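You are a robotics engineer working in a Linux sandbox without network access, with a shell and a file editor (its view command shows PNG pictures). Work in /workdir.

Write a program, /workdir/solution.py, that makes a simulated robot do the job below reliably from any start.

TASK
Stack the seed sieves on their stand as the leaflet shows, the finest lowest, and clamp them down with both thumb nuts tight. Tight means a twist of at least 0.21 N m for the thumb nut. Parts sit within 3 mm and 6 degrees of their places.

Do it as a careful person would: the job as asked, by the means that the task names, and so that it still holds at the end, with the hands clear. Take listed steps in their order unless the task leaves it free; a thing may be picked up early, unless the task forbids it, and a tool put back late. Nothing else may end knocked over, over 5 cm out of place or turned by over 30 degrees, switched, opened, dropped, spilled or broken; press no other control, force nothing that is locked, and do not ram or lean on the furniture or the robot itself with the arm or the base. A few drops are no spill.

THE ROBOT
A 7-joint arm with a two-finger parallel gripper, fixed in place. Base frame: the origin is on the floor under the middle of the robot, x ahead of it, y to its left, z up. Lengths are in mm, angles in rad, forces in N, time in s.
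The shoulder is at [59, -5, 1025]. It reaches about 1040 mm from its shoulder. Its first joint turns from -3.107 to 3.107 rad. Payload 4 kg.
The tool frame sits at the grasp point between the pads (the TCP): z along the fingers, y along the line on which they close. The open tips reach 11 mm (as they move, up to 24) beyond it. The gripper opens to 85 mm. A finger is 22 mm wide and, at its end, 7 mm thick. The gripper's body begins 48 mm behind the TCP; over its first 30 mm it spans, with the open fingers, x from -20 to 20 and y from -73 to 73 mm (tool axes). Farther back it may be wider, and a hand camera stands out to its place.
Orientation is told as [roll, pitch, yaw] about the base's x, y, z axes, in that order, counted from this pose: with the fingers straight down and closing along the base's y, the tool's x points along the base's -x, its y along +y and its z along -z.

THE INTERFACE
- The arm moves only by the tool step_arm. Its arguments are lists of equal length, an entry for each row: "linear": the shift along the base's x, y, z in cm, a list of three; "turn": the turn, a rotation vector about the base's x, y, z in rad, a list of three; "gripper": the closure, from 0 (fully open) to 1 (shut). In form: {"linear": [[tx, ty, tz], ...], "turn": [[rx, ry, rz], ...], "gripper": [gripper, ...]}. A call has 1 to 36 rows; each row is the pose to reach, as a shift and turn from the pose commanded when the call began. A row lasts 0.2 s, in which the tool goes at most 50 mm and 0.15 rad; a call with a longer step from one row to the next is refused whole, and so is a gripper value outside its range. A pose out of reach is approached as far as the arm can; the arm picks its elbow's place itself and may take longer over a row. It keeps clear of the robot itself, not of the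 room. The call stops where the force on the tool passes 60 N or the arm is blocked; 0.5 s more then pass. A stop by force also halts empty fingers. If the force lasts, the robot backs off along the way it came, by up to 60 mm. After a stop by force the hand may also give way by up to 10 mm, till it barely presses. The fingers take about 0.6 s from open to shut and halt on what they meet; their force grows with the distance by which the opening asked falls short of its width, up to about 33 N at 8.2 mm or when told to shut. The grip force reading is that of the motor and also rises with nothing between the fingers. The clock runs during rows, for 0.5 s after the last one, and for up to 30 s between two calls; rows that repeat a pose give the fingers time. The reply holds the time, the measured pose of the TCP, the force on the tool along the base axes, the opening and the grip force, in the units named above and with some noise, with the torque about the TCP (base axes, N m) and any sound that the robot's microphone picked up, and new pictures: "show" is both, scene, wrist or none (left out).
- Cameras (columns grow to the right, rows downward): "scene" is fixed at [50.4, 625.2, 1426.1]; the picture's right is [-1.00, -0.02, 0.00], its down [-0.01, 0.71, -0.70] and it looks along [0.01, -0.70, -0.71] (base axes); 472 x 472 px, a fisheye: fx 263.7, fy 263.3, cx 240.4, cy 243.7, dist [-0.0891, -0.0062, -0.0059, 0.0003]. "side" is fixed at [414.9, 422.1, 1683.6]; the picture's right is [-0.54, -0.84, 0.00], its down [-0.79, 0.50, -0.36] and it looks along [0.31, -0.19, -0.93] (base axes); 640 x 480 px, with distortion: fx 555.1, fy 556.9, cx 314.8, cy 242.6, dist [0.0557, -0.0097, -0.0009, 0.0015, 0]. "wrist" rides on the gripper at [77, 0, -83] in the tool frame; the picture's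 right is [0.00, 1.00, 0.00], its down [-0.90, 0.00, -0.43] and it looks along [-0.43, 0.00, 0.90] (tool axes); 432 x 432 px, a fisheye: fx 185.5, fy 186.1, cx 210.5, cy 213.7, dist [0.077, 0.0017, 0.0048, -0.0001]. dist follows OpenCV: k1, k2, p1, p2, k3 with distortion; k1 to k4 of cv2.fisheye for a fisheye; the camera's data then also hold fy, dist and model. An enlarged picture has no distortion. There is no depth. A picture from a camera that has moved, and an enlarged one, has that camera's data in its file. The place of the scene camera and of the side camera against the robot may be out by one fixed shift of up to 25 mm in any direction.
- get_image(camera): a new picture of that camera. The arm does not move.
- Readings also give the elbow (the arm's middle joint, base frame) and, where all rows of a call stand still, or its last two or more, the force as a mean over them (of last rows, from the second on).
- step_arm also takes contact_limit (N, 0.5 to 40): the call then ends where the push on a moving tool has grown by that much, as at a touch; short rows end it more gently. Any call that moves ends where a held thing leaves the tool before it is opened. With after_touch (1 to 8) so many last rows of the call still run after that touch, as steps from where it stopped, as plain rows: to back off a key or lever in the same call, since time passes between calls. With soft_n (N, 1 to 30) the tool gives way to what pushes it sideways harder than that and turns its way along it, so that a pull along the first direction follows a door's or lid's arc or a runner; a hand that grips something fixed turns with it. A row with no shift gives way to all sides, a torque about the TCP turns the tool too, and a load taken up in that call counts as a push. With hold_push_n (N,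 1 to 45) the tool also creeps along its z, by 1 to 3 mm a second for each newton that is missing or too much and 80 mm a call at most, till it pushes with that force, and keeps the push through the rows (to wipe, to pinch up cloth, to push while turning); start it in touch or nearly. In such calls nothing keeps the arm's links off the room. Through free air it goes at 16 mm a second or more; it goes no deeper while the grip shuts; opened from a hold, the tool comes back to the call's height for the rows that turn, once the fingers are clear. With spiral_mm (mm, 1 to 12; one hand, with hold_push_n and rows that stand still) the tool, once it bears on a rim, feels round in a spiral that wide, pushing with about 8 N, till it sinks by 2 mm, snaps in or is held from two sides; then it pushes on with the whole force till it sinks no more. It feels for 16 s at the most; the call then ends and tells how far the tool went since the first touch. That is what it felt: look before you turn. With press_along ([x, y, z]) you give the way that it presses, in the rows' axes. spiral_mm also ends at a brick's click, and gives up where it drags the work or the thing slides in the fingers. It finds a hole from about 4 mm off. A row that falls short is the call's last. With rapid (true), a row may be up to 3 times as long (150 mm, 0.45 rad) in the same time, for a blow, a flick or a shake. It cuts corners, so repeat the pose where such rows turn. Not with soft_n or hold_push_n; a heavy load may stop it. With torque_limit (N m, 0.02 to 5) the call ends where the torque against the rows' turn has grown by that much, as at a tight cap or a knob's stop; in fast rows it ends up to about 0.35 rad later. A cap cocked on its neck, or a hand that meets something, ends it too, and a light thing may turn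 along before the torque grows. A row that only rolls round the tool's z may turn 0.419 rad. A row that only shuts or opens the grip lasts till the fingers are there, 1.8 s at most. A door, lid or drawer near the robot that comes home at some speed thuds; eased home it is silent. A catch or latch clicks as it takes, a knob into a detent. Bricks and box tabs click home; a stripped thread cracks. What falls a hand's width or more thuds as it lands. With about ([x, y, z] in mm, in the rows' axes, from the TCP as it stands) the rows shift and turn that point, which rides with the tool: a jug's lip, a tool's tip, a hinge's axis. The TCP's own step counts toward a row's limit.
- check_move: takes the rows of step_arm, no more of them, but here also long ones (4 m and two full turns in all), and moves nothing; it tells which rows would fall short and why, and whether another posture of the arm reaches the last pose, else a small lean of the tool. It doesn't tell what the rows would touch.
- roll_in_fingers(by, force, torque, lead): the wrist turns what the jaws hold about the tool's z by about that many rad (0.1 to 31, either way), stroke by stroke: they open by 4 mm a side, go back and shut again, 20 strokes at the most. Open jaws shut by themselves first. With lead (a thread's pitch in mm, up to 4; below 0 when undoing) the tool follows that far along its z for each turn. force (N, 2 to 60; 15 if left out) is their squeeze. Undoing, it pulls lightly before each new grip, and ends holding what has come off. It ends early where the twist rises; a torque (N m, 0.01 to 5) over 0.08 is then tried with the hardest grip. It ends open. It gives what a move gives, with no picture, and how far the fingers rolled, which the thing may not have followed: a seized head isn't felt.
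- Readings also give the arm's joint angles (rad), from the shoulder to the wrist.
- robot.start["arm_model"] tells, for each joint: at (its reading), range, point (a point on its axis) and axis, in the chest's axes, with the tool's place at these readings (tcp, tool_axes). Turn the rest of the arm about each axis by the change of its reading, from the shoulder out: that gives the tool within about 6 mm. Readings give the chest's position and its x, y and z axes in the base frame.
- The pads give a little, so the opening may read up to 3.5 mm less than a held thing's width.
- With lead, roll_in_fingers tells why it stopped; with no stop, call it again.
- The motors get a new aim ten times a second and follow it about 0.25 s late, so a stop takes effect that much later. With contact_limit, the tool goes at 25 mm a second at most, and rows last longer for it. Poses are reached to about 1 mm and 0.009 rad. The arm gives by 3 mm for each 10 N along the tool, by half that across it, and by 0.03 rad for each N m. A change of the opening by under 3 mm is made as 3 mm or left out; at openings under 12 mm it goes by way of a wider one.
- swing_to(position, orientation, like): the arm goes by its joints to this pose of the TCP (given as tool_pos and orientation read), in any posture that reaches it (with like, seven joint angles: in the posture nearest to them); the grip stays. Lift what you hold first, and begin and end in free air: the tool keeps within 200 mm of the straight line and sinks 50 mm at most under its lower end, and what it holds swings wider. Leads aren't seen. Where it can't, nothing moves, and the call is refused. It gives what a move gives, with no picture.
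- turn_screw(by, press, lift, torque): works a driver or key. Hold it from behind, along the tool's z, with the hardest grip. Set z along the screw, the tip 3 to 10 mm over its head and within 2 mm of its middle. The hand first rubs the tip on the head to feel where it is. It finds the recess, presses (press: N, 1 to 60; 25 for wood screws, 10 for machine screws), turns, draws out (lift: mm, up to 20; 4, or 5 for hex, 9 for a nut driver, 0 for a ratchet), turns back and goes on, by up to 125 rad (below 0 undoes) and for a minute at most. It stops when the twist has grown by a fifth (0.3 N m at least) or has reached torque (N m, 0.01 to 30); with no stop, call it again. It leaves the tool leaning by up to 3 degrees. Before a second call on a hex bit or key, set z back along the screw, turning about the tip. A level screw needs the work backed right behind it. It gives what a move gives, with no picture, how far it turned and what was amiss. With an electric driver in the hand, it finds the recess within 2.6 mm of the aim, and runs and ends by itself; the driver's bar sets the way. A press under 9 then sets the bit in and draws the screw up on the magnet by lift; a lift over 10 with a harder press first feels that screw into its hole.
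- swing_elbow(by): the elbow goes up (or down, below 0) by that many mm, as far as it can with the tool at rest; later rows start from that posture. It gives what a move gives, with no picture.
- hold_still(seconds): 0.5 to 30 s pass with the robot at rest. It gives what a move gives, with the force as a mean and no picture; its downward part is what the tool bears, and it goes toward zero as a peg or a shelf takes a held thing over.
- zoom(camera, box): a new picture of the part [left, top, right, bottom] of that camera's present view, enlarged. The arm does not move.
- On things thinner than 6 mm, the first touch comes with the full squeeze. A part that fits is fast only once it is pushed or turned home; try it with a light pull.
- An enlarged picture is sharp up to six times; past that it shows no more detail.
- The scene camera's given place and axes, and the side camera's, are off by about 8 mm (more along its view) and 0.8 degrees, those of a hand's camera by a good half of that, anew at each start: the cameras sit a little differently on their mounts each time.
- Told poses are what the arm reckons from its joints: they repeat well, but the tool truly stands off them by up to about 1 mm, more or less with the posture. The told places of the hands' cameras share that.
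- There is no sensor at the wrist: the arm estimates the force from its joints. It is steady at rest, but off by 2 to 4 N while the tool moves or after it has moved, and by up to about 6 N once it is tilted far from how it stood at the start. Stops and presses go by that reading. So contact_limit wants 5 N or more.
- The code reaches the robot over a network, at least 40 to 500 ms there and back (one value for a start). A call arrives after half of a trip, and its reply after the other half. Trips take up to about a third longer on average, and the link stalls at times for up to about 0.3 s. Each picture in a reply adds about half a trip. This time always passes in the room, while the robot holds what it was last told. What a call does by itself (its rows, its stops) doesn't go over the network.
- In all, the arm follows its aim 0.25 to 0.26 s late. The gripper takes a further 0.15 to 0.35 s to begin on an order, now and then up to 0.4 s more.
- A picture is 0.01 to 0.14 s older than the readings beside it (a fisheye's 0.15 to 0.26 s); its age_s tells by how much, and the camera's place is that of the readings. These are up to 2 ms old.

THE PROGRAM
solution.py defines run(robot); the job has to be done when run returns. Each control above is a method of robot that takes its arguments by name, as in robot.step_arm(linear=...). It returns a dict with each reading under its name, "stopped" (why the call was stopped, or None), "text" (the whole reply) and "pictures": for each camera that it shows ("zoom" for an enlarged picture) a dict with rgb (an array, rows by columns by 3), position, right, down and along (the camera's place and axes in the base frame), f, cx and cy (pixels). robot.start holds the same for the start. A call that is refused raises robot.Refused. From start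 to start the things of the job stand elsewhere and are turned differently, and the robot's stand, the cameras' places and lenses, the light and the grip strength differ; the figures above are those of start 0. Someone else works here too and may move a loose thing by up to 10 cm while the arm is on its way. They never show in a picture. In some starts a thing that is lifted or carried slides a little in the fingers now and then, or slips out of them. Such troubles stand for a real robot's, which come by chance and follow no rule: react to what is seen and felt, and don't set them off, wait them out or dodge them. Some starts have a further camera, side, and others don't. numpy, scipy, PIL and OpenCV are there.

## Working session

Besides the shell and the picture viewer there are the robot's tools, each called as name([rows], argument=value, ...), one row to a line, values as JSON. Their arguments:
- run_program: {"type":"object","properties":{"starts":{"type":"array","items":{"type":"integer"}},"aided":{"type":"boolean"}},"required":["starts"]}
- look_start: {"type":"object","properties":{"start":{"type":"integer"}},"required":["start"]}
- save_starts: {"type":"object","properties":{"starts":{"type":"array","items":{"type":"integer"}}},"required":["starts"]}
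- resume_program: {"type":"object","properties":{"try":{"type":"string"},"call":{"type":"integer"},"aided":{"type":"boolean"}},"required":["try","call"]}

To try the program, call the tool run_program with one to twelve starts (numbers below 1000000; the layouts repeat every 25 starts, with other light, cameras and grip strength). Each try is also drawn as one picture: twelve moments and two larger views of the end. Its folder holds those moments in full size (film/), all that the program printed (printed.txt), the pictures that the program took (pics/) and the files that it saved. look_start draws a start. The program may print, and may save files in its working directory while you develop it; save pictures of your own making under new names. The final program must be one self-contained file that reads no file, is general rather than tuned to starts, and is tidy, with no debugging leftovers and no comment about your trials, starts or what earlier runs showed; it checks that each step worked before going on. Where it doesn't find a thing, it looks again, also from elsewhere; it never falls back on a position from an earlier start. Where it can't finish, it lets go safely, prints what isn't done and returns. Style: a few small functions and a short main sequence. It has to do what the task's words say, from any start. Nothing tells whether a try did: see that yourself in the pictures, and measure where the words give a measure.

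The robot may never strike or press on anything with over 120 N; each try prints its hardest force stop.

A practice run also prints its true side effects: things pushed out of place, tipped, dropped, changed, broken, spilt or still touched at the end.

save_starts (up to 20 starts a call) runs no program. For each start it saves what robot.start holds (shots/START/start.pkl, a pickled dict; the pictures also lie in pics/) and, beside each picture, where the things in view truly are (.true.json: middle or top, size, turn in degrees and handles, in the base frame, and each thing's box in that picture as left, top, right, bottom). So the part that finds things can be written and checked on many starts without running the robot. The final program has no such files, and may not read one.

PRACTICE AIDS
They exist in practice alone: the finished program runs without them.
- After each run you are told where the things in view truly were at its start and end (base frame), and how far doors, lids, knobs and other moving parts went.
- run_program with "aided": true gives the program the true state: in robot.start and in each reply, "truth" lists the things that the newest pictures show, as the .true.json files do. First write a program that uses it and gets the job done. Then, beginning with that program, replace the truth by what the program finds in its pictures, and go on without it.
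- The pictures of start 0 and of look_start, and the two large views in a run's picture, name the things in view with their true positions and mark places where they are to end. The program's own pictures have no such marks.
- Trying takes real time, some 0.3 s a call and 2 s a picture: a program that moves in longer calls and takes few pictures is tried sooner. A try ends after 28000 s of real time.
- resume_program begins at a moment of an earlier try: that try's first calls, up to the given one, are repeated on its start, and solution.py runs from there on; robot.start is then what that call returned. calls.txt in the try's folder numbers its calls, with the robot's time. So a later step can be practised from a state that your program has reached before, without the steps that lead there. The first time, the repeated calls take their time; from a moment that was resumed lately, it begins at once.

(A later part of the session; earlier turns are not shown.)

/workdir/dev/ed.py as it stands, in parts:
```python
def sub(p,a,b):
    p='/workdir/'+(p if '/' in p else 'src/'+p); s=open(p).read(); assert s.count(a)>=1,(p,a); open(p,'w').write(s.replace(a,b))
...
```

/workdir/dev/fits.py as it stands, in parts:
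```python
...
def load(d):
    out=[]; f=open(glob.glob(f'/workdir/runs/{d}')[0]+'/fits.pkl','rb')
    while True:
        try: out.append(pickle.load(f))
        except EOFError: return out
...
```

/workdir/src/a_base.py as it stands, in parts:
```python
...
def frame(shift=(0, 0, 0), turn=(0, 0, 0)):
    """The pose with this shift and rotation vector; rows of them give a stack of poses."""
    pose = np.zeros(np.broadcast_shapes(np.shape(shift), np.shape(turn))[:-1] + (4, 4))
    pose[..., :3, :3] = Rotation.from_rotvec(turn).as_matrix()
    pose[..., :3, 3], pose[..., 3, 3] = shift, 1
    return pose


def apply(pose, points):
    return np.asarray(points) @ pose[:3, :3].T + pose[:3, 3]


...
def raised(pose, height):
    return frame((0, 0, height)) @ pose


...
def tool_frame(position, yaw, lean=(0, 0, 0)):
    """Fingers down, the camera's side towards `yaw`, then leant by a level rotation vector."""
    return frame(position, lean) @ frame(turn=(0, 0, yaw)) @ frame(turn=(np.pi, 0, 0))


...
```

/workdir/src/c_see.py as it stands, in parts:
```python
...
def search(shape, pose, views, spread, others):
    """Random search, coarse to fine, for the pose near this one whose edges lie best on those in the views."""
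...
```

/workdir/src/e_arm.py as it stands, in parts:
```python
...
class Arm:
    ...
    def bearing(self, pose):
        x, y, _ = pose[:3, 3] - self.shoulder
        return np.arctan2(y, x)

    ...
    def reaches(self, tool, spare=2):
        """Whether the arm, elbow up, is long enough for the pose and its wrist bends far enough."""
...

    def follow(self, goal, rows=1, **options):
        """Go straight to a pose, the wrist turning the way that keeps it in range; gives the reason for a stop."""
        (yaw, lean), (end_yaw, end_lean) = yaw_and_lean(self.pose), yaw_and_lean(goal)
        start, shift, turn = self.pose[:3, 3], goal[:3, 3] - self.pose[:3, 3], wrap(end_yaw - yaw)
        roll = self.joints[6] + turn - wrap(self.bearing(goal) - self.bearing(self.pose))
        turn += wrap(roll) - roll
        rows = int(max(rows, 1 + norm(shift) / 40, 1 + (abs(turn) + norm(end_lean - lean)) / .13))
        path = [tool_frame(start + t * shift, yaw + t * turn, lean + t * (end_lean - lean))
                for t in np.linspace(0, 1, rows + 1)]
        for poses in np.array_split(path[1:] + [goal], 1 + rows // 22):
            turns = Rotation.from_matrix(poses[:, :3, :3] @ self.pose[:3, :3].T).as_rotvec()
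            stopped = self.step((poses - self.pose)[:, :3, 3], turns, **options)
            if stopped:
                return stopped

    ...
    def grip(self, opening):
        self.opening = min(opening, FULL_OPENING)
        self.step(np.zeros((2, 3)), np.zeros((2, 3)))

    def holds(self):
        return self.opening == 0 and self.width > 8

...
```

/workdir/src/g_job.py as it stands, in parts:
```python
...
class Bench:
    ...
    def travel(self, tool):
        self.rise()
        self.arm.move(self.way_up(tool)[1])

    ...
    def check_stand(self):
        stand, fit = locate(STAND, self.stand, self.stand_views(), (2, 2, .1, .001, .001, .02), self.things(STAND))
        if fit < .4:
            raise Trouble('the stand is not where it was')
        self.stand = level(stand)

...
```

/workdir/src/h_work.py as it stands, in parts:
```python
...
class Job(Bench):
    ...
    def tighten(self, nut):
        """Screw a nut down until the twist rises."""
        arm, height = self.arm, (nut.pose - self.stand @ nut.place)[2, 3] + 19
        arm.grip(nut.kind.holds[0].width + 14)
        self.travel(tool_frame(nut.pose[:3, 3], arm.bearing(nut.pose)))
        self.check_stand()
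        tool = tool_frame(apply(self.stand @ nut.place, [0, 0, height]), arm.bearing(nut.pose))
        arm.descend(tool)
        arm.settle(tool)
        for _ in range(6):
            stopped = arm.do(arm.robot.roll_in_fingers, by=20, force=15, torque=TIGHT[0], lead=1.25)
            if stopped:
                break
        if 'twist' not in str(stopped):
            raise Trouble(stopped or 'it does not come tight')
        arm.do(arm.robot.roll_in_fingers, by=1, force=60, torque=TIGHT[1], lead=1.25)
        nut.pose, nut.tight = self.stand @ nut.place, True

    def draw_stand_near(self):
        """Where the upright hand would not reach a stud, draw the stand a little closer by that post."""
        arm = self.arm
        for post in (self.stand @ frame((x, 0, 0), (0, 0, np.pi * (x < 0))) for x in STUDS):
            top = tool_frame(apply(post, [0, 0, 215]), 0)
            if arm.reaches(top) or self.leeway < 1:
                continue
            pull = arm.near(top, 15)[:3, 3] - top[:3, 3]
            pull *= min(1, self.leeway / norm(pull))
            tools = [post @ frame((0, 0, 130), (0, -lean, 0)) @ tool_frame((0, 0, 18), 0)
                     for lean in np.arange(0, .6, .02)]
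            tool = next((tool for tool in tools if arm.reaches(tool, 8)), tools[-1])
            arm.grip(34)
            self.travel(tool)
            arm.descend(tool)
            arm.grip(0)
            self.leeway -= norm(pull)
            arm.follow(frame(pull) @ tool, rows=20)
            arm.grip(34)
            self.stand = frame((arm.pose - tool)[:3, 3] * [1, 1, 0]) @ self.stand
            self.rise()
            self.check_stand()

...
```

```bash
cd /workdir; for d in runs/*_start122 runs/*_start147 runs/*_start172 runs/*_start72; do echo $d; grep -E " tighten " $d/all.txt | cut -c1-250 | tail -9; done
```

```text
runs/017_start122
runs/018_start147
runs/019_start172
469 1070.6 tighten step_arm 2 [  4.8  -0.3 -24.5] [743.9, -60.8, 955.9] [0.0, -0.002, 3.047] [0.4, 0.6, 2.6] [-0.31, 0.17, 0.19] 40.1 [-0.068, 1.108, 0.173, 0.291, -0.159, 1.747, 0.024] None
470 1071.6 tighten step_arm 2 [-0.2 -1.  -0.1] [743.4, -62.7, 956.1] [-0.002, -0.002, 3.056] [0.6, 1.3, 1.9] [-0.4, 0.24, 0.19] 40.1 [-0.072, 1.107, 0.173, 0.293, -0.157, 1.747, 0.037] None
471 1072.6 tighten step_arm 2 [ 0.3  0.9 -0.3] [744.4, -61.8, 955.1] [0.005, 0.005, 3.048] [0.6, 1.2, 2.6] [-0.4, 0.09, 0.14] 40.1 [-0.065, 1.098, 0.176, 0.318, -0.154, 1.724, 0.026] None
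472 1073.7 tighten step_arm 2 [-0.7 -0.   0.7] [742.8, -61.7, 956.4] [-0.002, -0.002, 3.047] [0.7, 1.1, 1.6] [-0.38, 0.05, 0.17] 40.1 [-0.068, 1.101, 0.173, 0.305, -0.157, 1.74, 0.028] None
473 1074.7 tighten step_arm 2 [ 0.9 -0.1 -0.6] [744.3, -61.8, 955.3] [-0.002, 0.0, 3.056] [-0.2, 1.9, 1.5] [-0.47, 0.04, 0.3] 40.1 [-0.07, 1.112, 0.173, 0.284, -0.157, 1.749, 0.035] None
474 1137.8 tighten roll_in_fingers 0  [744.7, -61.9, 952.8] [-0.002, 0.009, 0.257] [0.7, 3.4, 1.0] [-0.6, 0.18, 0.01] 41.5 [-0.052, 1.126, 0.316, 0.264, -0.286, 1.77, -2.749] None
475 1197.3 tighten roll_in_fingers 0  [745.2, -62.6, 950.7] [0.009, 0.007, 0.258] [-0.5, 0.9, 0.2] [-0.21, 0.05, 0.02] 41.5 [-0.066, 1.136, 0.25, 0.248, -0.236, 1.775, -2.756] None
476 1260.0 tighten roll_in_fingers 0  [744.3, -62.4, 949.6] [0.003, -0.012, 2.834] [-1.3, 1.5, 0.9] [-0.59, -0.06, -0.04] 41.5 [-0.087, 1.138, 0.052, 0.248, -0.049, 1.77, -0.206] the twist at the wrist rose to the torque asked for
477 1272.8 tighten roll_in_fingers 0  [744.2, -62.3, 949.6] [0.004, -0.012, 2.78] [-1.1, 1.4, 0.8] [-0.59, -0.08, -0.01] 41.5 [-0.087, 1.138, 0.056, 0.25, -0.052, 1.768, -0.26] the twist at the wrist rose to the torque asked for
runs/015_start72grep: runs/017_start122/all.txt: No such file or directory
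grep: runs/018_start147/all.txt: No such file or directory
grep: runs/015_start72/all.txt: No such file or directory
```

```bash
cd /workdir; cat > dev/elbow.py <<'E'
import glob,re,ast
rows=[]
for f in sorted(glob.glob('runs/*/all.txt')):
    best=None
    for l in open(f):
        if ' tighten roll_in_fingers' in l:
            ls=re.findall(r'\[[^\]]*\]',l)
            j=ast.literal_eval(ls[-1]); p=ast.literal_eval(ls[0])
            if best is None or j[3]<best[0]: best=(j[3],p,j[2])
    if best:
        s=int(re.search(r'start(\d+)',f).group(1)); rows.append((best[0],s%25,s,best[1],best[2],'draw' if any('draw_stand_near step' in l for l in open(f)) else ''))
for r in sorted(rows)[:30]: print(r)
print(len(rows))
E
python dev/elbow.py; ls shots | head -80 | tr '\n' ' '; python - <<'E'
import pickle,glob,json,numpy as np
out=[]
for d in glob.glob('/workdir/shots/*'):
    s=int(d.split('/')[-1]); st=pickle.load(open(d+'/start.pkl','rb'))
    for f in glob.glob(d+'/**/*.true.json',recursive=True):
        T=json.load(open(f)); T=T if isinstance(T,list) else T.get('things',T)
        t=[t for t in T if t['name']=='sieve stand']
        if t:
            t=t[0]; c=np.array(t.get('centre',t.get('top')))[:2]; a=np.radians(t.get('turn',0))
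            sh=np.array(st['chest position'])[:2]+np.array(st['arm_model']['point'][0])[:2]
            far=max(np.linalg.norm(c+k*56*np.array([np.cos(a),np.sin(a)])-sh) for k in(-1,1))
            out.append((round(far),s%25,s,c.tolist(),t.get('turn'),sh.round().tolist(),round(st['chest position'][2]))); break
for o in sorted(out)[::-1][:25]: print(o)
E
```

```text
(0.024, 22, 297, [749.7, -61.2, 953.3], 0.22, 'draw')
(0.248, 22, 172, [745.2, -62.6, 950.7], 0.25, 'draw')
(0.258, 0, 250, [679.8, 296.0, 954.1], 0.232, '')
(0.401, 8, 258, [728.8, 95.9, 953.5], 0.344, '')
(0.429, 12, 162, [721.4, 127.9, 950.2], 0.023, '')
(0.45, 8, 8, [730.8, -16.2, 949.7], 0.04, '')
(0.452, 12, 237, [721.2, 129.0, 950.0], 0.019, '')
(0.487, 12, 287, [720.1, 129.6, 951.0], 0.367, '')
(0.583, 24, 224, [667.7, 271.3, 954.7], 0.375, '')
(0.611, 24, 299, [666.6, 273.1, 951.4], 0.403, '')
(0.663, 10, 285, [679.4, 196.3, 952.7], 0.031, '')
(0.67, 10, 235, [678.8, 196.8, 953.3], -0.012, '')
(0.675, 14, 264, [679.1, 196.1, 950.3], -0.045, '')
(0.684, 11, 236, [642.4, 298.6, 952.6], 0.483, '')
(0.698, 1, 226, [678.2, 196.0, 951.8], -0.002, '')
(0.7, 21, 221, [678.5, 196.4, 950.2], -0.044, '')
(0.7, 21, 271, [679.2, 196.5, 949.8], -0.024, '')
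(0.716, 1, 276, [678.4, 196.8, 953.1], 0.485, '')
(0.716, 14, 214, [679.2, 197.3, 955.7], 0.532, '')
(0.859, 6, 156, [678.9, 96.0, 951.9], 0.044, '')
(0.867, 6, 281, [679.7, 96.0, 951.1], 0.569, '')
(0.878, 18, 218, [630.2, 246.5, 947.9], -0.049, '')
(0.878, 18, 268, [629.5, 245.1, 952.9], -0.073, '')
(0.881, 6, 231, [679.2, 96.1, 953.8], 0.625, '')
(0.888, 23, 298, [629.8, 246.3, 950.1], -0.063, '')
(0.897, 19, 219, [629.2, 246.2, 954.7], 0.536, '')
(0.918, 23, 223, [628.6, 246.1, 953.7], 0.538, '')
(0.922, 19, 269, [628.7, 246.9, 952.8], 0.534, '')
(0.976, 2, 277, [628.8, 196.4, 946.8], -0.073, '')
(0.981, 17, 167, [633.4, 195.2, 951.1], -0.044, '')
53
0 1 10 11 12 13 14 15 16 17 18 19 2 20 21 22 23 24 3 4 5 6 7 8 9 (727, 22, 22, [729.0, -53.0], None, [60.0, -0.0], 1025)
(726, 8, 8, [729.0, 40.0], None, [60.0, 0.0], 1025)
(716, 0, 0, [679.0, 240.0], None, [60.0, 0.0], 1025)
(690, 1, 1, [679.0, 140.0], None, [60.0, -0.0], 1025)
(689, 21, 21, [679.0, 140.0], None, [60.0, 0.0], 1025)
(689, 14, 14, [679.0, 140.0], None, [60.0, 0.0], 1025)
(689, 10, 10, [679.0, 140.0], None, [60.0, -0.0], 1025)
(681, 11, 11, [641.0, 242.0], None, [60.0, 0.0], 1025)
(676, 6, 6, [679.0, 40.0], None, [60.0, 0.0], 1025)
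(672, 12, 12, [667.0, 112.0], None, [60.0, 0.0], 1025)
(660, 24, 24, [616.0, 248.0], None, [60.0, -0.0], 1025)
(653, 23, 23, [629.0, 190.0], None, [60.0, 0.0], 1025)
(653, 19, 19, [629.0, 190.0], None, [60.0, 0.0], 1025)
(653, 18, 18, [629.0, 190.0], None, [60.0, 0.0], 1025)
(645, 17, 17, [634.0, 139.0], None, [60.0, 0.0], 1025)
(640, 4, 4, [629.0, 140.0], None, [60.0, 0.0], 1025)
(640, 3, 3, [629.0, 140.0], None, [60.0, -0.0], 1025)
(640, 2, 2, [629.0, 140.0], None, [60.0, 0.0], 1025)
(611, 16, 16, [532.0, 308.0], None, [60.0, 0.0], 1025)
(589, 13, 13, [539.0, 247.0], None, [60.0, 0.0], 1025)
(579, 9, 9, [573.0, 109.0], None, [60.0, 0.0], 1025)
(568, 15, 15, [225.0, -523.0], None, [60.0, 0.0], 1025)
(564, 5, 5, [556.0, 115.0], None, [60.0, -0.0], 1025)
(558, 7, 7, [561.0, 26.0], None, [60.0, 0.0], 1025)
(491, 20, 20, [495.0, 19.0], None, [60.0, 0.0], 1025)
```

```bash
cd /workdir; cat > solution.py <<'E'
import numpy as np
from scipy.spatial.transform import Rotation as R
LEAN = .07
def run(robot):
    def show(t, r): print(t, *[r.get(k) for k in ('clock','tool_pos','orientation','ft_force','torque','grip_width','joint angles','stopped','fingers rolled')]); return r
    r = show('s', robot.hold_still(seconds=.5))
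    def go(pos, rot, n=10, g=1-41.5/85):
        nonlocal r
        cur = R.from_euler('xyz', r['orientation'])
        d = (np.array(pos) - r['tool_pos']) / 10; w = (rot * cur.inv()).as_rotvec()
        t = np.r_[np.linspace(0, 1, n + 1)[1:], 1][:, None]
        r = show('go', robot.step_arm(linear=(t * d).tolist(), turn=(t * w).tolist(), gripper=[g] * (n + 1)))
    b = -.08; out = np.array([np.cos(b), np.sin(b), 0])
    rot = R.from_rotvec(LEAN * np.array([np.sin(b), -np.cos(b), 0])) * R.from_euler('z', 3.058)
    nut = np.array([747., -59.3, 938.5]); z = rot.apply([0, 0, -1])
    go(nut - 42 * z, rot, 12); go(nut - 19 * z, rot); go(nut - 19 * z, rot, 1)
    for _ in range(6):
        r = show('roll', robot.roll_in_fingers(by=20, force=15, torque=.22, lead=1.25))
        if r['stopped']: break
    r = show('roll', robot.roll_in_fingers(by=1, force=60, torque=.33, lead=1.25))
    go(np.array(r['tool_pos']) + [-40, 0, 60], R.from_euler('xyz', r['orientation']))
E
```

```text
(no output)
```

resume_program(try="033_start297", call=427, aided=true)

```text
start 297: the program ran to its end; ended at 1331 s after 9 calls; force stops 0; side effects: none; picture: runs/034_start297/film.png
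truly, at the start (base frame, mm): sieve stand middle [729.0, -53.0, 842.0], turned 168.0 degrees; catch pan middle [600.0, 172.0, 764.0], turned -90.0 degrees; blue sieve middle [745.0, -188.0, 764.0], turned -90.0 degrees; green sieve middle [538.0, 315.0, 762.0], turned 106.0 degrees; yellow sieve middle [577.0, -107.0, 764.0], turned 159.0 degrees; red sieve middle [586.0, 10.0, 764.0], turned -149.0 degrees; sieve lid middle [655.0, -208.0, 761.0], turned 179.0 degrees; clamp bar middle [861.0, 131.0, 747.0], turned -83.0 degrees; thumb nut middle [549.0, 234.0, 757.0], turned -41.0 degrees; thumb nut middle [579.0, 90.0, 757.0], turned -137.0 degrees; sieve board middle [685.0, 37.0, 750.0], turned -90.0 degrees
truly, at the end (base frame, mm): sieve stand middle [693.0, -47.0, 842.0], turned 167.0 degrees; catch pan middle [692.0, -46.0, 780.0], turned -83.0 degrees; blue sieve middle [692.0, -46.0, 804.0], turned -39.0 degrees; green sieve middle [692.0, -46.0, 828.0], turned 41.0 degrees; yellow sieve middle [692.0, -45.0, 852.0], turned 170.0 degrees; red sieve middle [692.0, -45.0, 876.0], turned -162.0 degrees; sieve lid middle [692.0, -44.0, 897.0], turned -167.0 degrees; clamp bar middle [692.0, -46.0, 916.0], turned -13.0 degrees; thumb nut middle [638.0, -34.0, 930.0], turned -119.0 degrees; thumb nut middle [747.0, -59.0, 930.0], turned -160.0 degrees; sieve board middle [685.0, 37.0, 750.0], turned -90.0 degrees; clear tube middle [776.0, -375.0, 806.0], turned -90.0 degrees; sieve leaflet middle [1033.0, 73.0, 873.0], turned -85.0 degrees; clear tube middle [836.0, -375.0, 806.0], turned -90.0 degrees; clear tube middle [896.0, -375.0, 806.0], turned -90.0 degrees; walnut peg middle [798.0, -435.0, 790.0], turned -90.0 degrees
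s 1121.8 [739.4, -59.2, 980.5] [-0.005, -0.004, 3.06] [-1.1, 0.2, -1.3] [0.04, -0.27, -0.03] 39.9 [-0.094, 1.129, -0.031, 0.169, 0.023, 1.847, 0.005] None None
go 1125.2 [744.1, -58.7, 979.9] [0.005, 0.066, 3.058] [-0.8, -1.0, 0.6] [0.12, -0.21, -0.1] 39.9 [-0.093, 1.0, -0.033, 0.457, 0.033, 1.618, -0.005] None None
go 1128.1 [745.7, -59.5, 958.2] [0.0, 0.076, 3.058] [0.0, -2.1, 0.6] [0.36, -0.2, -0.08] 39.9 [-0.098, 0.984, -0.037, 0.559, 0.031, 1.522, -0.005] None None
go 1129.4 [745.8, -59.5, 957.2] [-0.003, 0.07, 3.058] [-0.4, -1.3, -0.1] [0.23, -0.24, -0.03] 39.9 [-0.099, 0.997, -0.037, 0.536, 0.028, 1.541, -0.003] None None
roll 1192.0 [746.9, -60.0, 955.1] [-0.022, -0.065, 0.269] [-1.6, -0.8, 0.8] [0.14, -0.36, 0.05] 42.0 [0.005, 1.004, 0.391, 0.546, -0.335, 1.555, -2.679] None 15.359
roll 1251.7 [747.0, -59.7, 953.6] [-0.023, -0.072, 0.257] [-0.8, 0.3, 0.3] [-0.05, -0.23, -0.15] 42.0 [0.012, 0.997, 0.407, 0.571, -0.351, 1.538, -2.683] None 12.566
roll 1314.4 [746.7, -59.9, 953.2] [0.009, 0.068, -3.039] [-0.7, -0.5, 0.8] [0.03, -0.25, -0.03] 42.3 [-0.098, 1.0, -0.028, 0.539, 0.021, 1.534, 0.187] the twist at the wrist rose to the torque asked for 9.442
roll 1327.6 [746.6, -60.0, 953.1] [0.004, 0.07, -3.111] [-1.1, -0.4, 0.8] [0.09, -0.33, -0.06] 41.3 [-0.096, 0.998, -0.017, 0.545, 0.01, 1.529, 0.117] the twist at the wrist rose to the torque asked for 0.017
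go 1330.6 [706.3, -60.2, 1013.9] [0.004, 0.07, -3.111] [-1.5, -0.5, 0.7] [0.09, -0.35, 0.01] 41.3 [-0.105, 0.841, -0.023, 0.675, 0.012, 1.555, 0.12] None None
```

```bash
cd /workdir; export OMP_NUM_THREADS=1 OPENBLAS_NUM_THREADS=1; cat dev/ed.py; cat build.sh; python - <<'E'
import sys; sys.path.insert(0,'dev')
from ed import *
sub('src/e_arm.py','''    def follow(self, goal''','''    def leant(self, pose, height, most, spare):
        """The tool at a height over a pose, leant about the pose's y no more than it takes to reach there."""
        tools = [pose @ frame(turn=(0, -lean, 0)) @ tool_frame((0, 0, height), 0) for lean in np.arange(0, most, .01)]
        return next((tool for tool in tools if self.reaches(tool, spare)), tools[-1])

    def follow(self, goal''')
sub('src/h_work.py','''            tools = [post @ frame((0, 0, 130), (0, -lean, 0)) @ tool_frame((0, 0, 18), 0)
                     for lean in np.arange(0, .6, .02)]
            tool = next((tool for tool in tools if arm.reaches(tool, 8)), tools[-1])
''','''            tool = arm.leant(raised(post, 130), 18, .6, 8)
''')
sub('src/h_work.py','''        arm, height = self.arm, (nut.pose - self.stand @ nut.place)[2, 3] + 19
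        arm.grip(nut.kind.holds[0].width + 14)
        self.travel(tool_frame(nut.pose[:3, 3], arm.bearing(nut.pose)))
        self.check_stand()
        tool = tool_frame(apply(self.stand @ nut.place, [0, 0, height]), arm.bearing(nut.pose))
''','''        arm, bearing = self.arm, self.arm.bearing(nut.pose)
        arm.grip(nut.kind.holds[0].width + 14)
        self.travel(tool_frame(nut.pose[:3, 3], bearing))
        self.check_stand()
        x, y, _ = (self.stand @ nut.place)[:3, 3]
        tool = arm.leant(frame((x, y, nut.pose[2, 3]), (0, 0, bearing)), 19, .095, 16)
''')
E
./build.sh; ls runs/033_start276; python - <<'E'
import pickle
f=open('/workdir/runs/033_start276/fits.pkl','rb'); last=None
while True:
    try: r=pickle.load(f)
    except EOFError: break
    if r.get('truth'): last=r
for t in last['truth']: print(t)
E
grep -E "off place|over target|ADVANCE|inspect [A-Z]" runs/033_start276/log.txt | cut -c1-200 | head -70
```

```text
def sub(p,a,b):
    p='/workdir/'+(p if '/' in p else 'src/'+p); s=open(p).read(); assert s.count(a)>=1,(p,a); open(p,'w').write(s.replace(a,b))
def between(p,a,b,new):
    p='/workdir/'+(p if '/' in p else 'src/'+p); s=open(p).read(); i=s.index(a); j=s.index(b,i) if b else len(s); open(p,'w').write(s[:i]+new+s[j:])
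#!/bin/sh
cd /workdir
if [ "$1" = final ]; then cat src/?_*.py > solution.py; else cat src/?_*.py dev/debug.py > solution.py; fi
python -m py_compile solution.py && wc -l solution.py
1334 solution.py
all.txt
calls.txt
film
film.png
fits.pkl
log.txt
pics
printed.txt
solution.py
{'name': 'sieve stand', 'centre': [679.0, 141.0, 842.0], 'size': [150.0, 100.0, 185.0], 'yaw': -90.0, 'tilt': 0, 'foot_top_z': [749.0, 934.0]}
{'name': 'catch pan', 'centre': [680.0, 141.0, 780.0], 'size': [58.0, 58.0, 30.0], 'yaw': -72.0, 'tilt': 0, 'foot_top_z': [765.0, 795.0]}
{'name': 'blue sieve', 'centre': [679.0, 141.0, 804.0], 'size': [58.0, 58.0, 30.0], 'yaw': -148.0, 'tilt': 0, 'foot_top_z': [789.0, 819.0]}
{'name': 'green sieve', 'centre': [679.0, 142.0, 828.0], 'size': [58.0, 58.0, 30.0], 'yaw': 33.0, 'tilt': 0, 'foot_top_z': [813.0, 843.0]}
{'name': 'yellow sieve', 'centre': [678.0, 142.0, 852.0], 'size': [58.0, 58.0, 30.0], 'yaw': -130.0, 'tilt': 0, 'foot_top_z': [837.0, 867.0]}
{'name': 'red sieve', 'centre': [678.0, 142.0, 876.0], 'size': [58.0, 58.0, 30.0], 'yaw': -144.0, 'tilt': 0, 'foot_top_z': [861.0, 891.0]}
{'name': 'sieve lid', 'centre': [677.0, 143.0, 897.0], 'size': [58.0, 58.0, 24.0], 'yaw': -172.0, 'tilt': 0, 'foot_top_z': [885.0, 909.0]}
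{'name': 'clamp bar', 'centre': [679.0, 142.0, 916.0], 'size': [144.0, 24.0, 12.0], 'yaw': -90.0, 'tilt': 0, 'foot_top_z': [910.0, 922.0]}
{'name': 'thumb nut', 'centre': [679.0, 85.0, 930.0], 'size': [28.0, 28.0, 16.0], 'yaw': 52.0, 'tilt': 0, 'foot_top_z': [922.0, 938.0]}
{'name': 'thumb nut', 'centre': [679.0, 197.0, 930.0], 'size': [28.0, 28.0, 16.0], 'yaw': -156.0, 'tilt': 0, 'foot_top_z': [922.0, 938.0]}
{'name': 'sieve board', 'centre': [689.0, 140.0, 750.0], 'size': [540.0, 310.0, 18.0], 'yaw': -90.0, 'tilt': 0, 'foot_top_z': [741.0, 759.0]}
{'name': 'sieve leaflet', 'centre': [1025.0, 152.0, 873.0], 'size': [420.0, 193.0, 265.0], 'yaw': -95.0, 'tilt': 0, 'foot_top_z': [740.0, 1005.0]}
{'name': 'clear tube', 'centre': [776.0, -275.0, 806.0], 'size': [25.0, 25.0, 125.0], 'yaw': -90.0, 'tilt': 0, 'foot_top_z': [744.0, 869.0]}
{'name': 'clear tube', 'centre': [836.0, -275.0, 806.0], 'size': [25.0, 25.0, 125.0], 'yaw': -90.0, 'tilt': 0, 'foot_top_z': [744.0, 869.0]}
[ 57    82] ADVANCE catch pan j [-0.1  1.  -0.2  0.5 -0.2  1.8  0.7]
[ 63   121]   fit#2 inspect PAN q 0.92 moved [ 0.2  0.3 -0.2  0.3 -0.2  0.1] tilt 0.1 err [-0.9  0.5  0.2] true tilt 0 catch pan
[ 63   121]   off place [-135.   -75.2  -16.4]
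[ 71   144]   over target [-135.2  -74.8  189. ] F [0.1, -0.8, 0.2]
[ 77   158]   over target [-0.2  0.2 15. ] F [-0.4, 0.7, 1.4]
[ 83   169]   over target [0.2 0.4 0.3] F [-0.4, 1.1, 3.2]
[ 86   175] ADVANCE catch pan j [ 0.2  0.9 -0.1  0.7  0.1  1.6  0.6]
[ 92   187]   fit#8 inspect PAN q 0.93 moved [-0.5  0.3  0.2  0.1 -0.2  0.1] tilt 0.2 err [-0.6  0.3  0.9] true tilt 0 catch pan
[ 92   187]   off place [ 0.4 -0.1  0.5]
[ 92   187] ADVANCE blue sieve j [ 0.2  0.9 -0.1  0.7  0.1  1.5  0.9]
[ 98   200]   fit#9 inspect SIEVE q 0.96 moved [ 0.4  0.1  0.3  0.3 -0.6  0. ] tilt 0.2 err [-0.6  1.   0.5] true tilt 0 blue sieve
[ 98   200]   off place [189.8  69.8 -39.8]
[108   226]   over target [188.5  57.5 163.6] F [-0.4, -0.4, 0.9]
[114   239]   over target [ 0.5  0.5 13.5] F [0.8, -0.1, 0.1]
[120   250]   over target [-0.2  0.5  0.2] F [-1.0, -0.7, 4.4]
[123   256] ADVANCE blue sieve j [ 0.3  0.9  0.2  0.7 -0.1  1.5  0.6]
[129   268]   fit#15 inspect SIEVE q 0.94 moved [-0.8  0.2 -0.4 -0.3  0.4  0.1] tilt 0.4 err [-0.7  0.6  0.2] true tilt 0 blue sieve
[129   268]   off place [ 0.1 -0.3 -0.1]
[129   268] ADVANCE green sieve j [ 0.3  0.9  0.1  0.7 -0.1  1.5  1. ]
[135   280]   fit#16 inspect SIEVE q 0.94 moved [ 0.   0.4  0.  -0.4  0.5  0.1] tilt 0.2 err [-1.   0.6  0.3] true tilt 0 green sieve
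[135   280]   off place [-235.9  -79.4  -64. ]
[143   303]   over target [-235.5  -78.1  141.1] F [0.2, -0.7, 0.4]
[149   315]   over target [ 0.   0.7 13.9] F [0.0, -0.9, 1.5]
[155   326]   over target [0.5 0.7 0.4] F [-2.1, -0.1, 5.2]
[158   332] ADVANCE green sieve j [ 0.3  0.9  0.2  0.7 -0.1  1.6  0.6]
[164   344]   fit#22 inspect SIEVE q 0.94 moved [-0.6  0.3  0.1  0.1  0.1  0.1] tilt 0.2 err [-0.6  0.2  0.5] true tilt 0 green sieve
[164   344]   off place [0.6 0.  0.4]
[164   344] ADVANCE yellow sieve j [ 0.3  0.9  0.1  0.7 -0.1  1.5  1. ]
[170   358]   fit#23 inspect SIEVE q 0.94 moved [ 0.1 -0.1 -0.4  0.1  0.1  0. ] tilt 0.1 err [-0.8  0.7  0.2] true tilt 0 yellow sieve
[170   358]   off place [127.  -67.4 -87.9]
[178   381]   over target [127.5 -67.1 117.8] F [0.0, -0.6, -1.1]
[184   392]   over target [ 0.3 -0.  14.2] F [0.2, -0.6, 1.2]
[190   403]   over target [-0.1 -0.3  0.3] F [-1.2, 0.1, 5.9]
[193   409] ADVANCE yellow sieve j [ 0.3  0.9  0.2  0.7 -0.1  1.6  0.7]
[199   421]   fit#29 inspect SIEVE q 0.90 moved [-0.6  0.2  0.2  0.3  0.1  0. ] tilt 0.2 err [-1.   0.5  0.6] true tilt 0 yellow sieve
[199   421]   off place [ 0.3 -0.9  0.5]
[199   421] ADVANCE red sieve j [ 0.3  0.9  0.1  0.7 -0.1  1.6  1. ]
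[205   434]   fit#30 inspect SIEVE q 0.91 moved [0.1 0.2 0.6 0.4 0.9 0. ] tilt 0.3 err [-1.2  0.8  0.5] true tilt 0 red sieve
[205   434]   off place [-207.9   71.3 -111.6]
[243   477] ADVANCE red sieve j [ 0.5  1.   0.4  0.3 -0.4  1.8  0.1]
[249   521]   fit#33 inspect SIEVE q 0.86 moved [-0.1  0.2  0.7 -0.1  0.9 -0. ] tilt 0.4 err [-1.4  0.7  0.7] true tilt 0 red sieve
[249   521]   off place [-159.1   -7.3 -111.5]
[258   545]   over target [-158.3  -11.8   92.7] F [-0.2, 0.8, -1.0]
[264   555]   over target [-1.1  0.3 14.3] F [-0.2, -0.1, 1.9]
[270   568]   over target [0.8 0.7 0.1] F [-1.7, -0.3, 3.8]
[273   573] ADVANCE red sieve j [ 0.4  0.9  0.5  0.7 -0.4  1.6  0.7]
[281   589]   fit#39 inspect SIEVE q 0.93 moved [-0.8  0.1  0.1 -0.4  0.2  0.1] tilt 0.2 err [-0.9  0.5  0.6] true tilt 0 red sieve
[281   589]   off place [1.3 0.1 0.2]
[281   589] ADVANCE lid j [ 0.2  0.9 -0.2  0.7  0.1  1.5  0.9]
[287   602]   fit#40 inspect LID q 0.86 moved [-0.1 -0.2  0.3 -0.1  0.5  0. ] tilt 0.3 err [-0.6  1.   0.7] true tilt 0 sieve lid
[287   602]   off place [ 214.6  -42.3 -135.7]
[325   652] ADVANCE lid j [ 0.3  0.7 -0.   0.8  0.   1.5 -0. ]
[331   683]   fit#43 inspect LID q 0.81 moved [ 0.2 -0.1  0.   0.1 -0.6  0. ] tilt 0.8 err [-0.8 -0.2  0.2] true tilt 0 sieve lid
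[331   683]   off place [ 211.6  -44.6 -136. ]
[339   706]   over target [211.8 -43.9  69.5] F [-0.8, -0.2, -0.3]
[345   715]   over target [-0.   0.1 14.2] F [-1.0, -0.1, 0.0]
[349   724]   over target [-0.3  0.3 -0.2] F [-0.5, 0.4, 4.2]
[352   729] ADVANCE lid j [ 0.2  0.9 -0.   0.7  0.   1.5  0.4]
[358   740]   fit#49 inspect LID q 0.87 moved [-0.3  2.7  0.2  0.4 -0.1  0. ] tilt 0.4 err [-1.   0.7  0.3] true tilt 0 sieve lid
[358   740]   off place [-2.2 -1.7 -0.1]
[358   740] ADVANCE clamp bar j [ 0.2  0.9 -0.1  0.7  0.1  1.5  1. ]
[364   753]   fit#50 inspect BAR q 0.86 moved [ 0.3 -0.1 -0.3 -0.   0.2  0.1] tilt 0.1 err [-0.6  0.9 -0.9] true tilt 0 clamp bar
[364   753]   off place [  -0.3  109.7 -152.2]
[372   778]   over target [ 6.4 67.5 45.1] F [0.0, -0.3, -1.6]
[378   784]   over target [ 0.   0.1 32.1] F [0.2, -0.6, -1.2]
[381   791]   over target [-0.6  0.5 -0.4] F [1.2, -1.0, 3.3]
[384   797] ADVANCE clamp bar j [ 0.   0.8  0.   0.9 -0.3  1.5  1.6]
[390   809]   fit#56 inspect BAR q 0.80 moved [-0.8  0.   0.7  1.1 -1.5  0.2] tilt 0.1 err [-0.2  0.6  0.4] true tilt 0 clamp bar
[390   809]   off place [0.2 0.5 0.3]
[390   809] ADVANCE first thumb nut j [ 0.3  0.9  0.2  0.7 -0.2  1.5  1.1]
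```

```bash
cd /workdir; cat > dev/offs.py <<'E'
import glob,re,sys,pickle,numpy as np
np.set_printoptions(suppress=True,precision=1,linewidth=200)
names=['catch pan','blue sieve','green sieve','yellow sieve','red sieve','lid','clamp bar']
A=[];B=[]
for d in sorted(sum([glob.glob('runs/'+p) for p in sys.argv[1:]],[])):
    off={};cur=None
    for l in open(d+'/log.txt'):
        m=re.search(r'ADVANCE (.*) j',l)
        if m: cur=m.group(1)
        m=re.search(r'off place \[(.*)\]',l)
        if m: off[cur]=np.array(m.group(1).split(),float)
    f=open(d+'/fits.pkl','rb'); T={}
    while True:
        try: r=pickle.load(f)
        except EOFError: break
        for t in r.get('truth') or []:
            if 'centre' in t: T[t['name']]=np.array(t['centre'])
    if not all(n in off for n in names): continue
    a=[np.hypot(*off[n][:2]) for n in names]
    b=[np.hypot(*(T['sieve lid' if n=='lid' else n]-T['sieve stand'])[:2]) for n in names] if T else [0]*7
    A.append(a);B.append(b)
    print(d[5:],np.array(a),np.array(b),off['lid'][:2])
print(np.mean(A,0),np.max(A,0),np.mean(B,0),np.max(B,0))
E
python dev/offs.py '025_*' '031_*' '033_*'
```

```text
025_start220 [0.4 1.3 1.  0.2 0.6 0.6 0.4] [0. 0. 0. 1. 0. 0. 0.] [0.4 0.4]
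025_start223 [0.6 0.7 0.7 0.7 0.9 1.5 0.9] [1.  1.  1.4 1.4 2.  2.  1. ] [-0.5 -1.4]
025_start226 [1.7 0.4 1.3 0.2 0.6 0.1 0.2] [0. 0. 0. 0. 1. 1. 1.] [-0.1  0.1]
025_start227 [0.7 1.1 1.7 1.  0.7 0.5 1.3] [1.4 2.2 2.2 1.4 1.4 1.4 1. ] [0.5 0.1]
025_start228 [0.9 0.9 1.2 0.4 0.7 0.6 1.1] [1.  1.4 1.4 1.4 1.4 1.4 1.4] [0.  0.6]
025_start231 [0.7 1.1 1.1 1.1 1.7 1.5 0.6] [1.  1.4 2.  2.  2.  2.2 1.4] [-1.4  0.4]
025_start232 [0.5 0.4 0.3 0.1 0.8 0.5 0.4] [0. 0. 0. 0. 1. 1. 1.] [ 0.5 -0.2]
025_start234 [1.9 0.4 0.1 0.7 0.3 1.3 0.7] [1.4 1.  1.  1.  1.  1.  0. ] [0.1 1.3]
025_start235 [1.4 0.9 0.3 0.3 0.2 1.1 1. ] [1.4 1.4 1.4 1.4 1.  1.  1.4] [0.4 1. ]
025_start236 [1.  0.  0.6 0.9 0.7 0.7 0.3] [1.4 1.4 1.  1.4 1.4 1.4 1. ] [0.7 0.2]
025_start237 [0.7 1.1 1.3 1.5 1.9 1.6 1.1] [1.4 1.4 1.4 2.2 2.2 1.4 1. ] [1.4 0.8]
025_start242 [0.3 0.5 1.3 0.1 0.5 0.4 0.3] [1. 1. 1. 0. 1. 1. 1.] [ 0.4 -0.1]
031_start254 [0.8 0.8 0.8 0.6 0.8 0.7 0.8] [1.4 1.4 1.4 1.4 1.4 1.4 1. ] [0.5 0.5]
031_start255 [0.8 1.1 0.7 0.6 0.6 0.8 1.4] [1.  0.  1.  0.  1.  1.  1.4] [0.2 0.8]
031_start258 [0.5 1.  1.  0.9 0.4 0.7 0.4] [0.  1.  0.  0.  0.  0.  1.4] [ 0.6 -0.3]
031_start263 [0.4 0.2 0.5 0.9 0.9 0.4 0.9] [0.  1.  1.4 1.4 1.  0.  1. ] [0.4 0.2]
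031_start264 [0.9 0.5 0.7 0.8 0.6 1.7 1.1] [1.  0.  1.  1.4 1.  2.  1.4] [-1.5 -0.9]
031_start265 [1.2 0.8 0.5 0.9 1.1 0.7 1.3] [0. 0. 0. 0. 1. 1. 0.] [-0.7  0.2]
031_start266 [0.9 0.6 0.6 0.9 1.  0.4 0.4] [0. 0. 0. 1. 0. 1. 0.] [-0.3 -0.3]
031_start268 [1.  1.6 1.2 0.8 1.4 1.3 1.3] [0. 0. 0. 0. 1. 1. 1.] [ 0.9 -1. ]
031_start269 [0.5 1.2 0.2 0.8 0.3 0.5 0.7] [1.  0.  0.  0.  0.  1.  1.4] [0.5 0.1]
031_start270 [0.5 1.1 1.3 0.8 0.9 1.3 1.6] [0.  1.  1.4 1.4 2.2 2.2 1.4] [ 0.6 -1.2]
031_start271 [1.  0.1 1.  1.  0.4 0.6 0.1] [0. 1. 0. 1. 0. 1. 1.] [ 0.4 -0.4]
033_start213 [0.3 1.1 0.7 1.5 1.1 0.9 0.6] [1.  0.  1.  2.  1.  1.4 1. ] [-0.7  0.5]
033_start250 [0.1 0.3 0.8 0.2 0.4 0.7 0.4] [1.  1.  1.4 1.  1.  2.  1.4] [0.3 0.6]
033_start276 [0.4 0.3 0.6 0.9 1.3 2.8 0.5] [1.  0.  1.  1.4 1.4 2.8 1. ] [-2.2 -1.7]
033_start277 [1.4 1.1 1.5 1.  0.8 0.2 1.3] [0. 1. 0. 0. 1. 0. 1.] [-0.2  0.1]
033_start281 [0.9 0.1 0.5 1.  0.1 0.5 0.9] [1. 0. 0. 1. 0. 0. 1.] [-0.2 -0.5]
033_start282 [0.2 0.6 0.7 0.6 0.6 0.2 0.4] [1. 1. 1. 1. 1. 1. 1.] [ 0.1 -0.2]
033_start285 [0.3 1.3 1.1 0.7 0.8 1.2 0.2] [0. 0. 0. 0. 1. 1. 1.] [-0.4 -1.1]
033_start287 [0.9 0.8 0.8 1.  0.9 1.  1.8] [1.4 1.  1.4 1.  1.4 1.4 1. ] [0.6 0.8]
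033_start292 [0.4 0.8 1.2 1.  1.4 0.5 0.6] [1.  1.  1.4 0.  1.4 1.  1.4] [-0.4 -0.3]
033_start297 [0.5 1.3 0.7 1.6 1.6 1.2 1.5] [1.4 1.4 2.  2.  2.  1.  2.2] [-1.   0.7]
033_start298 [0.4 0.5 0.4 0.3 0.2 0.1 0.5] [0.  0.  1.  1.  0.  1.  1.4] [0.1 0.1]
033_start299 [0.7 0.8 0.8 1.3 0.2 0.7 1.2] [1.  1.  1.4 1.  1.  1.  1.4] [-0.5  0.5]
[0.7 0.8 0.8 0.8 0.8 0.9 0.8] [1.9 1.6 1.7 1.6 1.9 2.8 1.8] [0.7 0.7 0.9 0.9 1.  1.1 1.1] [1.4 2.2 2.2 2.2 2.2 2.8 2.2]
```

```bash
cd /workdir; awk '$1>=340 && $1<=353' runs/033_start276/all.txt | cut -c1-230; sed -n '/ADVANCE lid/,/ADVANCE clamp/p' runs/033_start276/log.txt | cut -c1-200 | tail -22
```

```text
340 709.6 put step_arm 8 [ 43.3 211.3  -0.5] [677.6, 141.7, 990.1] [0.01, -0.002, -2.461] [-0.8, -0.8, 0.2] [0.15, -0.1, 0.05] 26.0 [0.213, 0.859, -0.047, 0.716, 0.045, 1.566, 0.436] None
341 709.6 check_stand zoom 0  None None None None None None None
342 709.6 check_stand zoom 0  None None None None None None None
343 709.6 check_stand zoom 0  None None None None None None None
344 715.0 seat step_arm 3 [  0.5  -1.4 -54.7] [678.0, 140.4, 935.4] [0.019, 0.0, -2.463] [-1.0, -0.1, 0.0] [0.03, -0.24, 0.13] 26.0 [0.213, 0.869, -0.045, 0.867, 0.052, 1.396, 0.428] None
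345 715.0 inspect_load zoom 0  None None None None None None None
346 717.0 seat step_arm 2 [ 0.  -0.  -5.2] [678.2, 140.0, 929.9] [0.019, 0.002, -2.498] [-1.2, -0.2, 1.6] [-0.08, -0.08, 0.24] 26.0 [0.215, 0.873, -0.038, 0.88, 0.047, 1.382, 0.396] None
347 718.4 seat step_arm 2 [-0.2  0.4  0.3] [677.8, 140.3, 930.2] [0.01, -0.003, -2.507] [-1.7, 0.1, 1.9] [-0.03, -0.23, 0.03] 25.6 [0.211, 0.878, -0.038, 0.867, 0.042, 1.395, 0.391] None
348 723.5 seat step_arm 21 [  0.2   0.1 -11. ] [678.4, 140.9, 921.2] [0.021, -0.005, -2.506] [-0.5, 0.4, 4.2] [0.11, 0.05, 0.16] 26.0 [0.218, 0.883, -0.035, 0.885, 0.049, 1.37, 0.384] None
349 723.5 inspect_load zoom 0  None None None None None None None
350 726.0 seat step_arm 2 [0. 0. 0.] [678.1, 140.6, 919.1] [0.021, -0.005, -2.506] [0.1, 0.1, 2.1] [0.06, -0.12, 0.12] 38.4 [0.218, 0.883, -0.035, 0.89, 0.049, 1.365, 0.384] None
351 727.4 seat step_arm 2 [-0.1  0.3 15. ] [678.4, 140.5, 934.2] [0.021, -0.004, -2.506] [0.1, -0.6, 0.1] [0.03, 0.02, 0.12] 38.4 [0.218, 0.874, -0.035, 0.86, 0.049, 1.403, 0.386] None
352 729.0 seat step_arm 3 [ 0.  0. 45.] [677.9, 140.8, 979.4] [0.021, -0.004, -2.506] [0.2, -0.1, -0.2] [-0.17, -0.01, 0.02] 38.4 [0.22, 0.859, -0.035, 0.749, 0.047, 1.531, 0.389] None
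353 731.3 inspect step_arm 7 [-132.6  -30.4   -1.3] [544.6, 109.9, 978.0] [-0.002, 0.302, -2.923] [0.4, 0.7, 0.4] [-0.09, 0.21, -0.06] 38.4 [0.236, 0.312, 0.021, 1.761, -0.014, 0.768, 0.01] None
[294   626]     step_arm stopped in row 7: the held thing left the tool; the commanded pose is  thud  [637.8, -74.9, 990.7] F [-0.4, 1.1, -0.1] w 0.0
[294   626] !!! TROUBLE in pick stopped in row 7: the held thing left the tool; the commanded pose is now the measured one
[294   626] RECOVER j [-0.1  0.7  0.1  1.  -0.1  1.4  0. ]
[325   652]   overview#42
[325   652] survey 16s [('lid', [634.0, -70.0, 761.0]), ('clamp', [788.0, 141.0, 764.0]), ('first', [772.0, 37.0, 757.0]), ('secon', [569.0, 140.0, 757.0])]
[325   652] ADVANCE lid j [ 0.3  0.7 -0.   0.8  0.   1.5 -0. ]
[331   683]   fit#43 inspect LID q 0.81 moved [ 0.2 -0.1  0.   0.1 -0.6  0. ] tilt 0.8 err [-0.8 -0.2  0.2] true tilt 0 sieve lid
[331   683]   off place [ 211.6  -44.6 -136. ]
[331   683]   hold [ 0.   0.  24.1 -0.   0.   0. ] flat True 26 tool [634.3 -69.8 785.3] 0.8 0s
[335   696]   fit#44 pick LID q 0.81 moved [ 0.   0.5  0.6  0.4  0.5 10.3] tilt 0.3 err [-0.4 -0.2  0.9] true tilt 0 sieve lid
[338   706]   width 26.0 force 26.1
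[339   706]   fit#45 inspect_load LID q 0.82 moved [0.2 0.2 0.  0.9 0.  1. ] tilt 0.2 err [ 0.4  0.8 -0.2] true tilt 0 sieve lid
[339   706]   over target [211.8 -43.9  69.5] F [-0.8, -0.2, -0.3]
[343   710]   fit#46 check_stand STAND q 0.87 moved [ 1.   0.3  0.1  0.1  0.  -0. ] tilt 0.1 
[345   715]   fit#47 inspect_load LID q 0.88 moved [-0.2  0.1 -0.1  0.1 -0.2  2.6] tilt 0.2 err [-0.5  0.5  0.3] true tilt 0 sieve lid
[345   715]   over target [-0.   0.1 14.2] F [-1.0, -0.1, 0.0]
[349   724]   fit#48 inspect_load LID q 0.86 moved [-0.7  0.1 -0.   0.2 -0.1  1.5] tilt 0.0 err [-0.5  0.5  0.3] true tilt 0 sieve lid
[349   724]   over target [-0.3  0.3 -0.2] F [-0.5, 0.4, 4.2]
[352   729] ADVANCE lid j [ 0.2  0.9 -0.   0.7  0.   1.5  0.4]
[358   740]   fit#49 inspect LID q 0.87 moved [-0.3  2.7  0.2  0.4 -0.1  0. ] tilt 0.4 err [-1.   0.7  0.3] true tilt 0 sieve lid
[358   740]   off place [-2.2 -1.7 -0.1]
[358   740] ADVANCE clamp bar j [ 0.2  0.9 -0.1  0.7  0.1  1.5  1. ]
```

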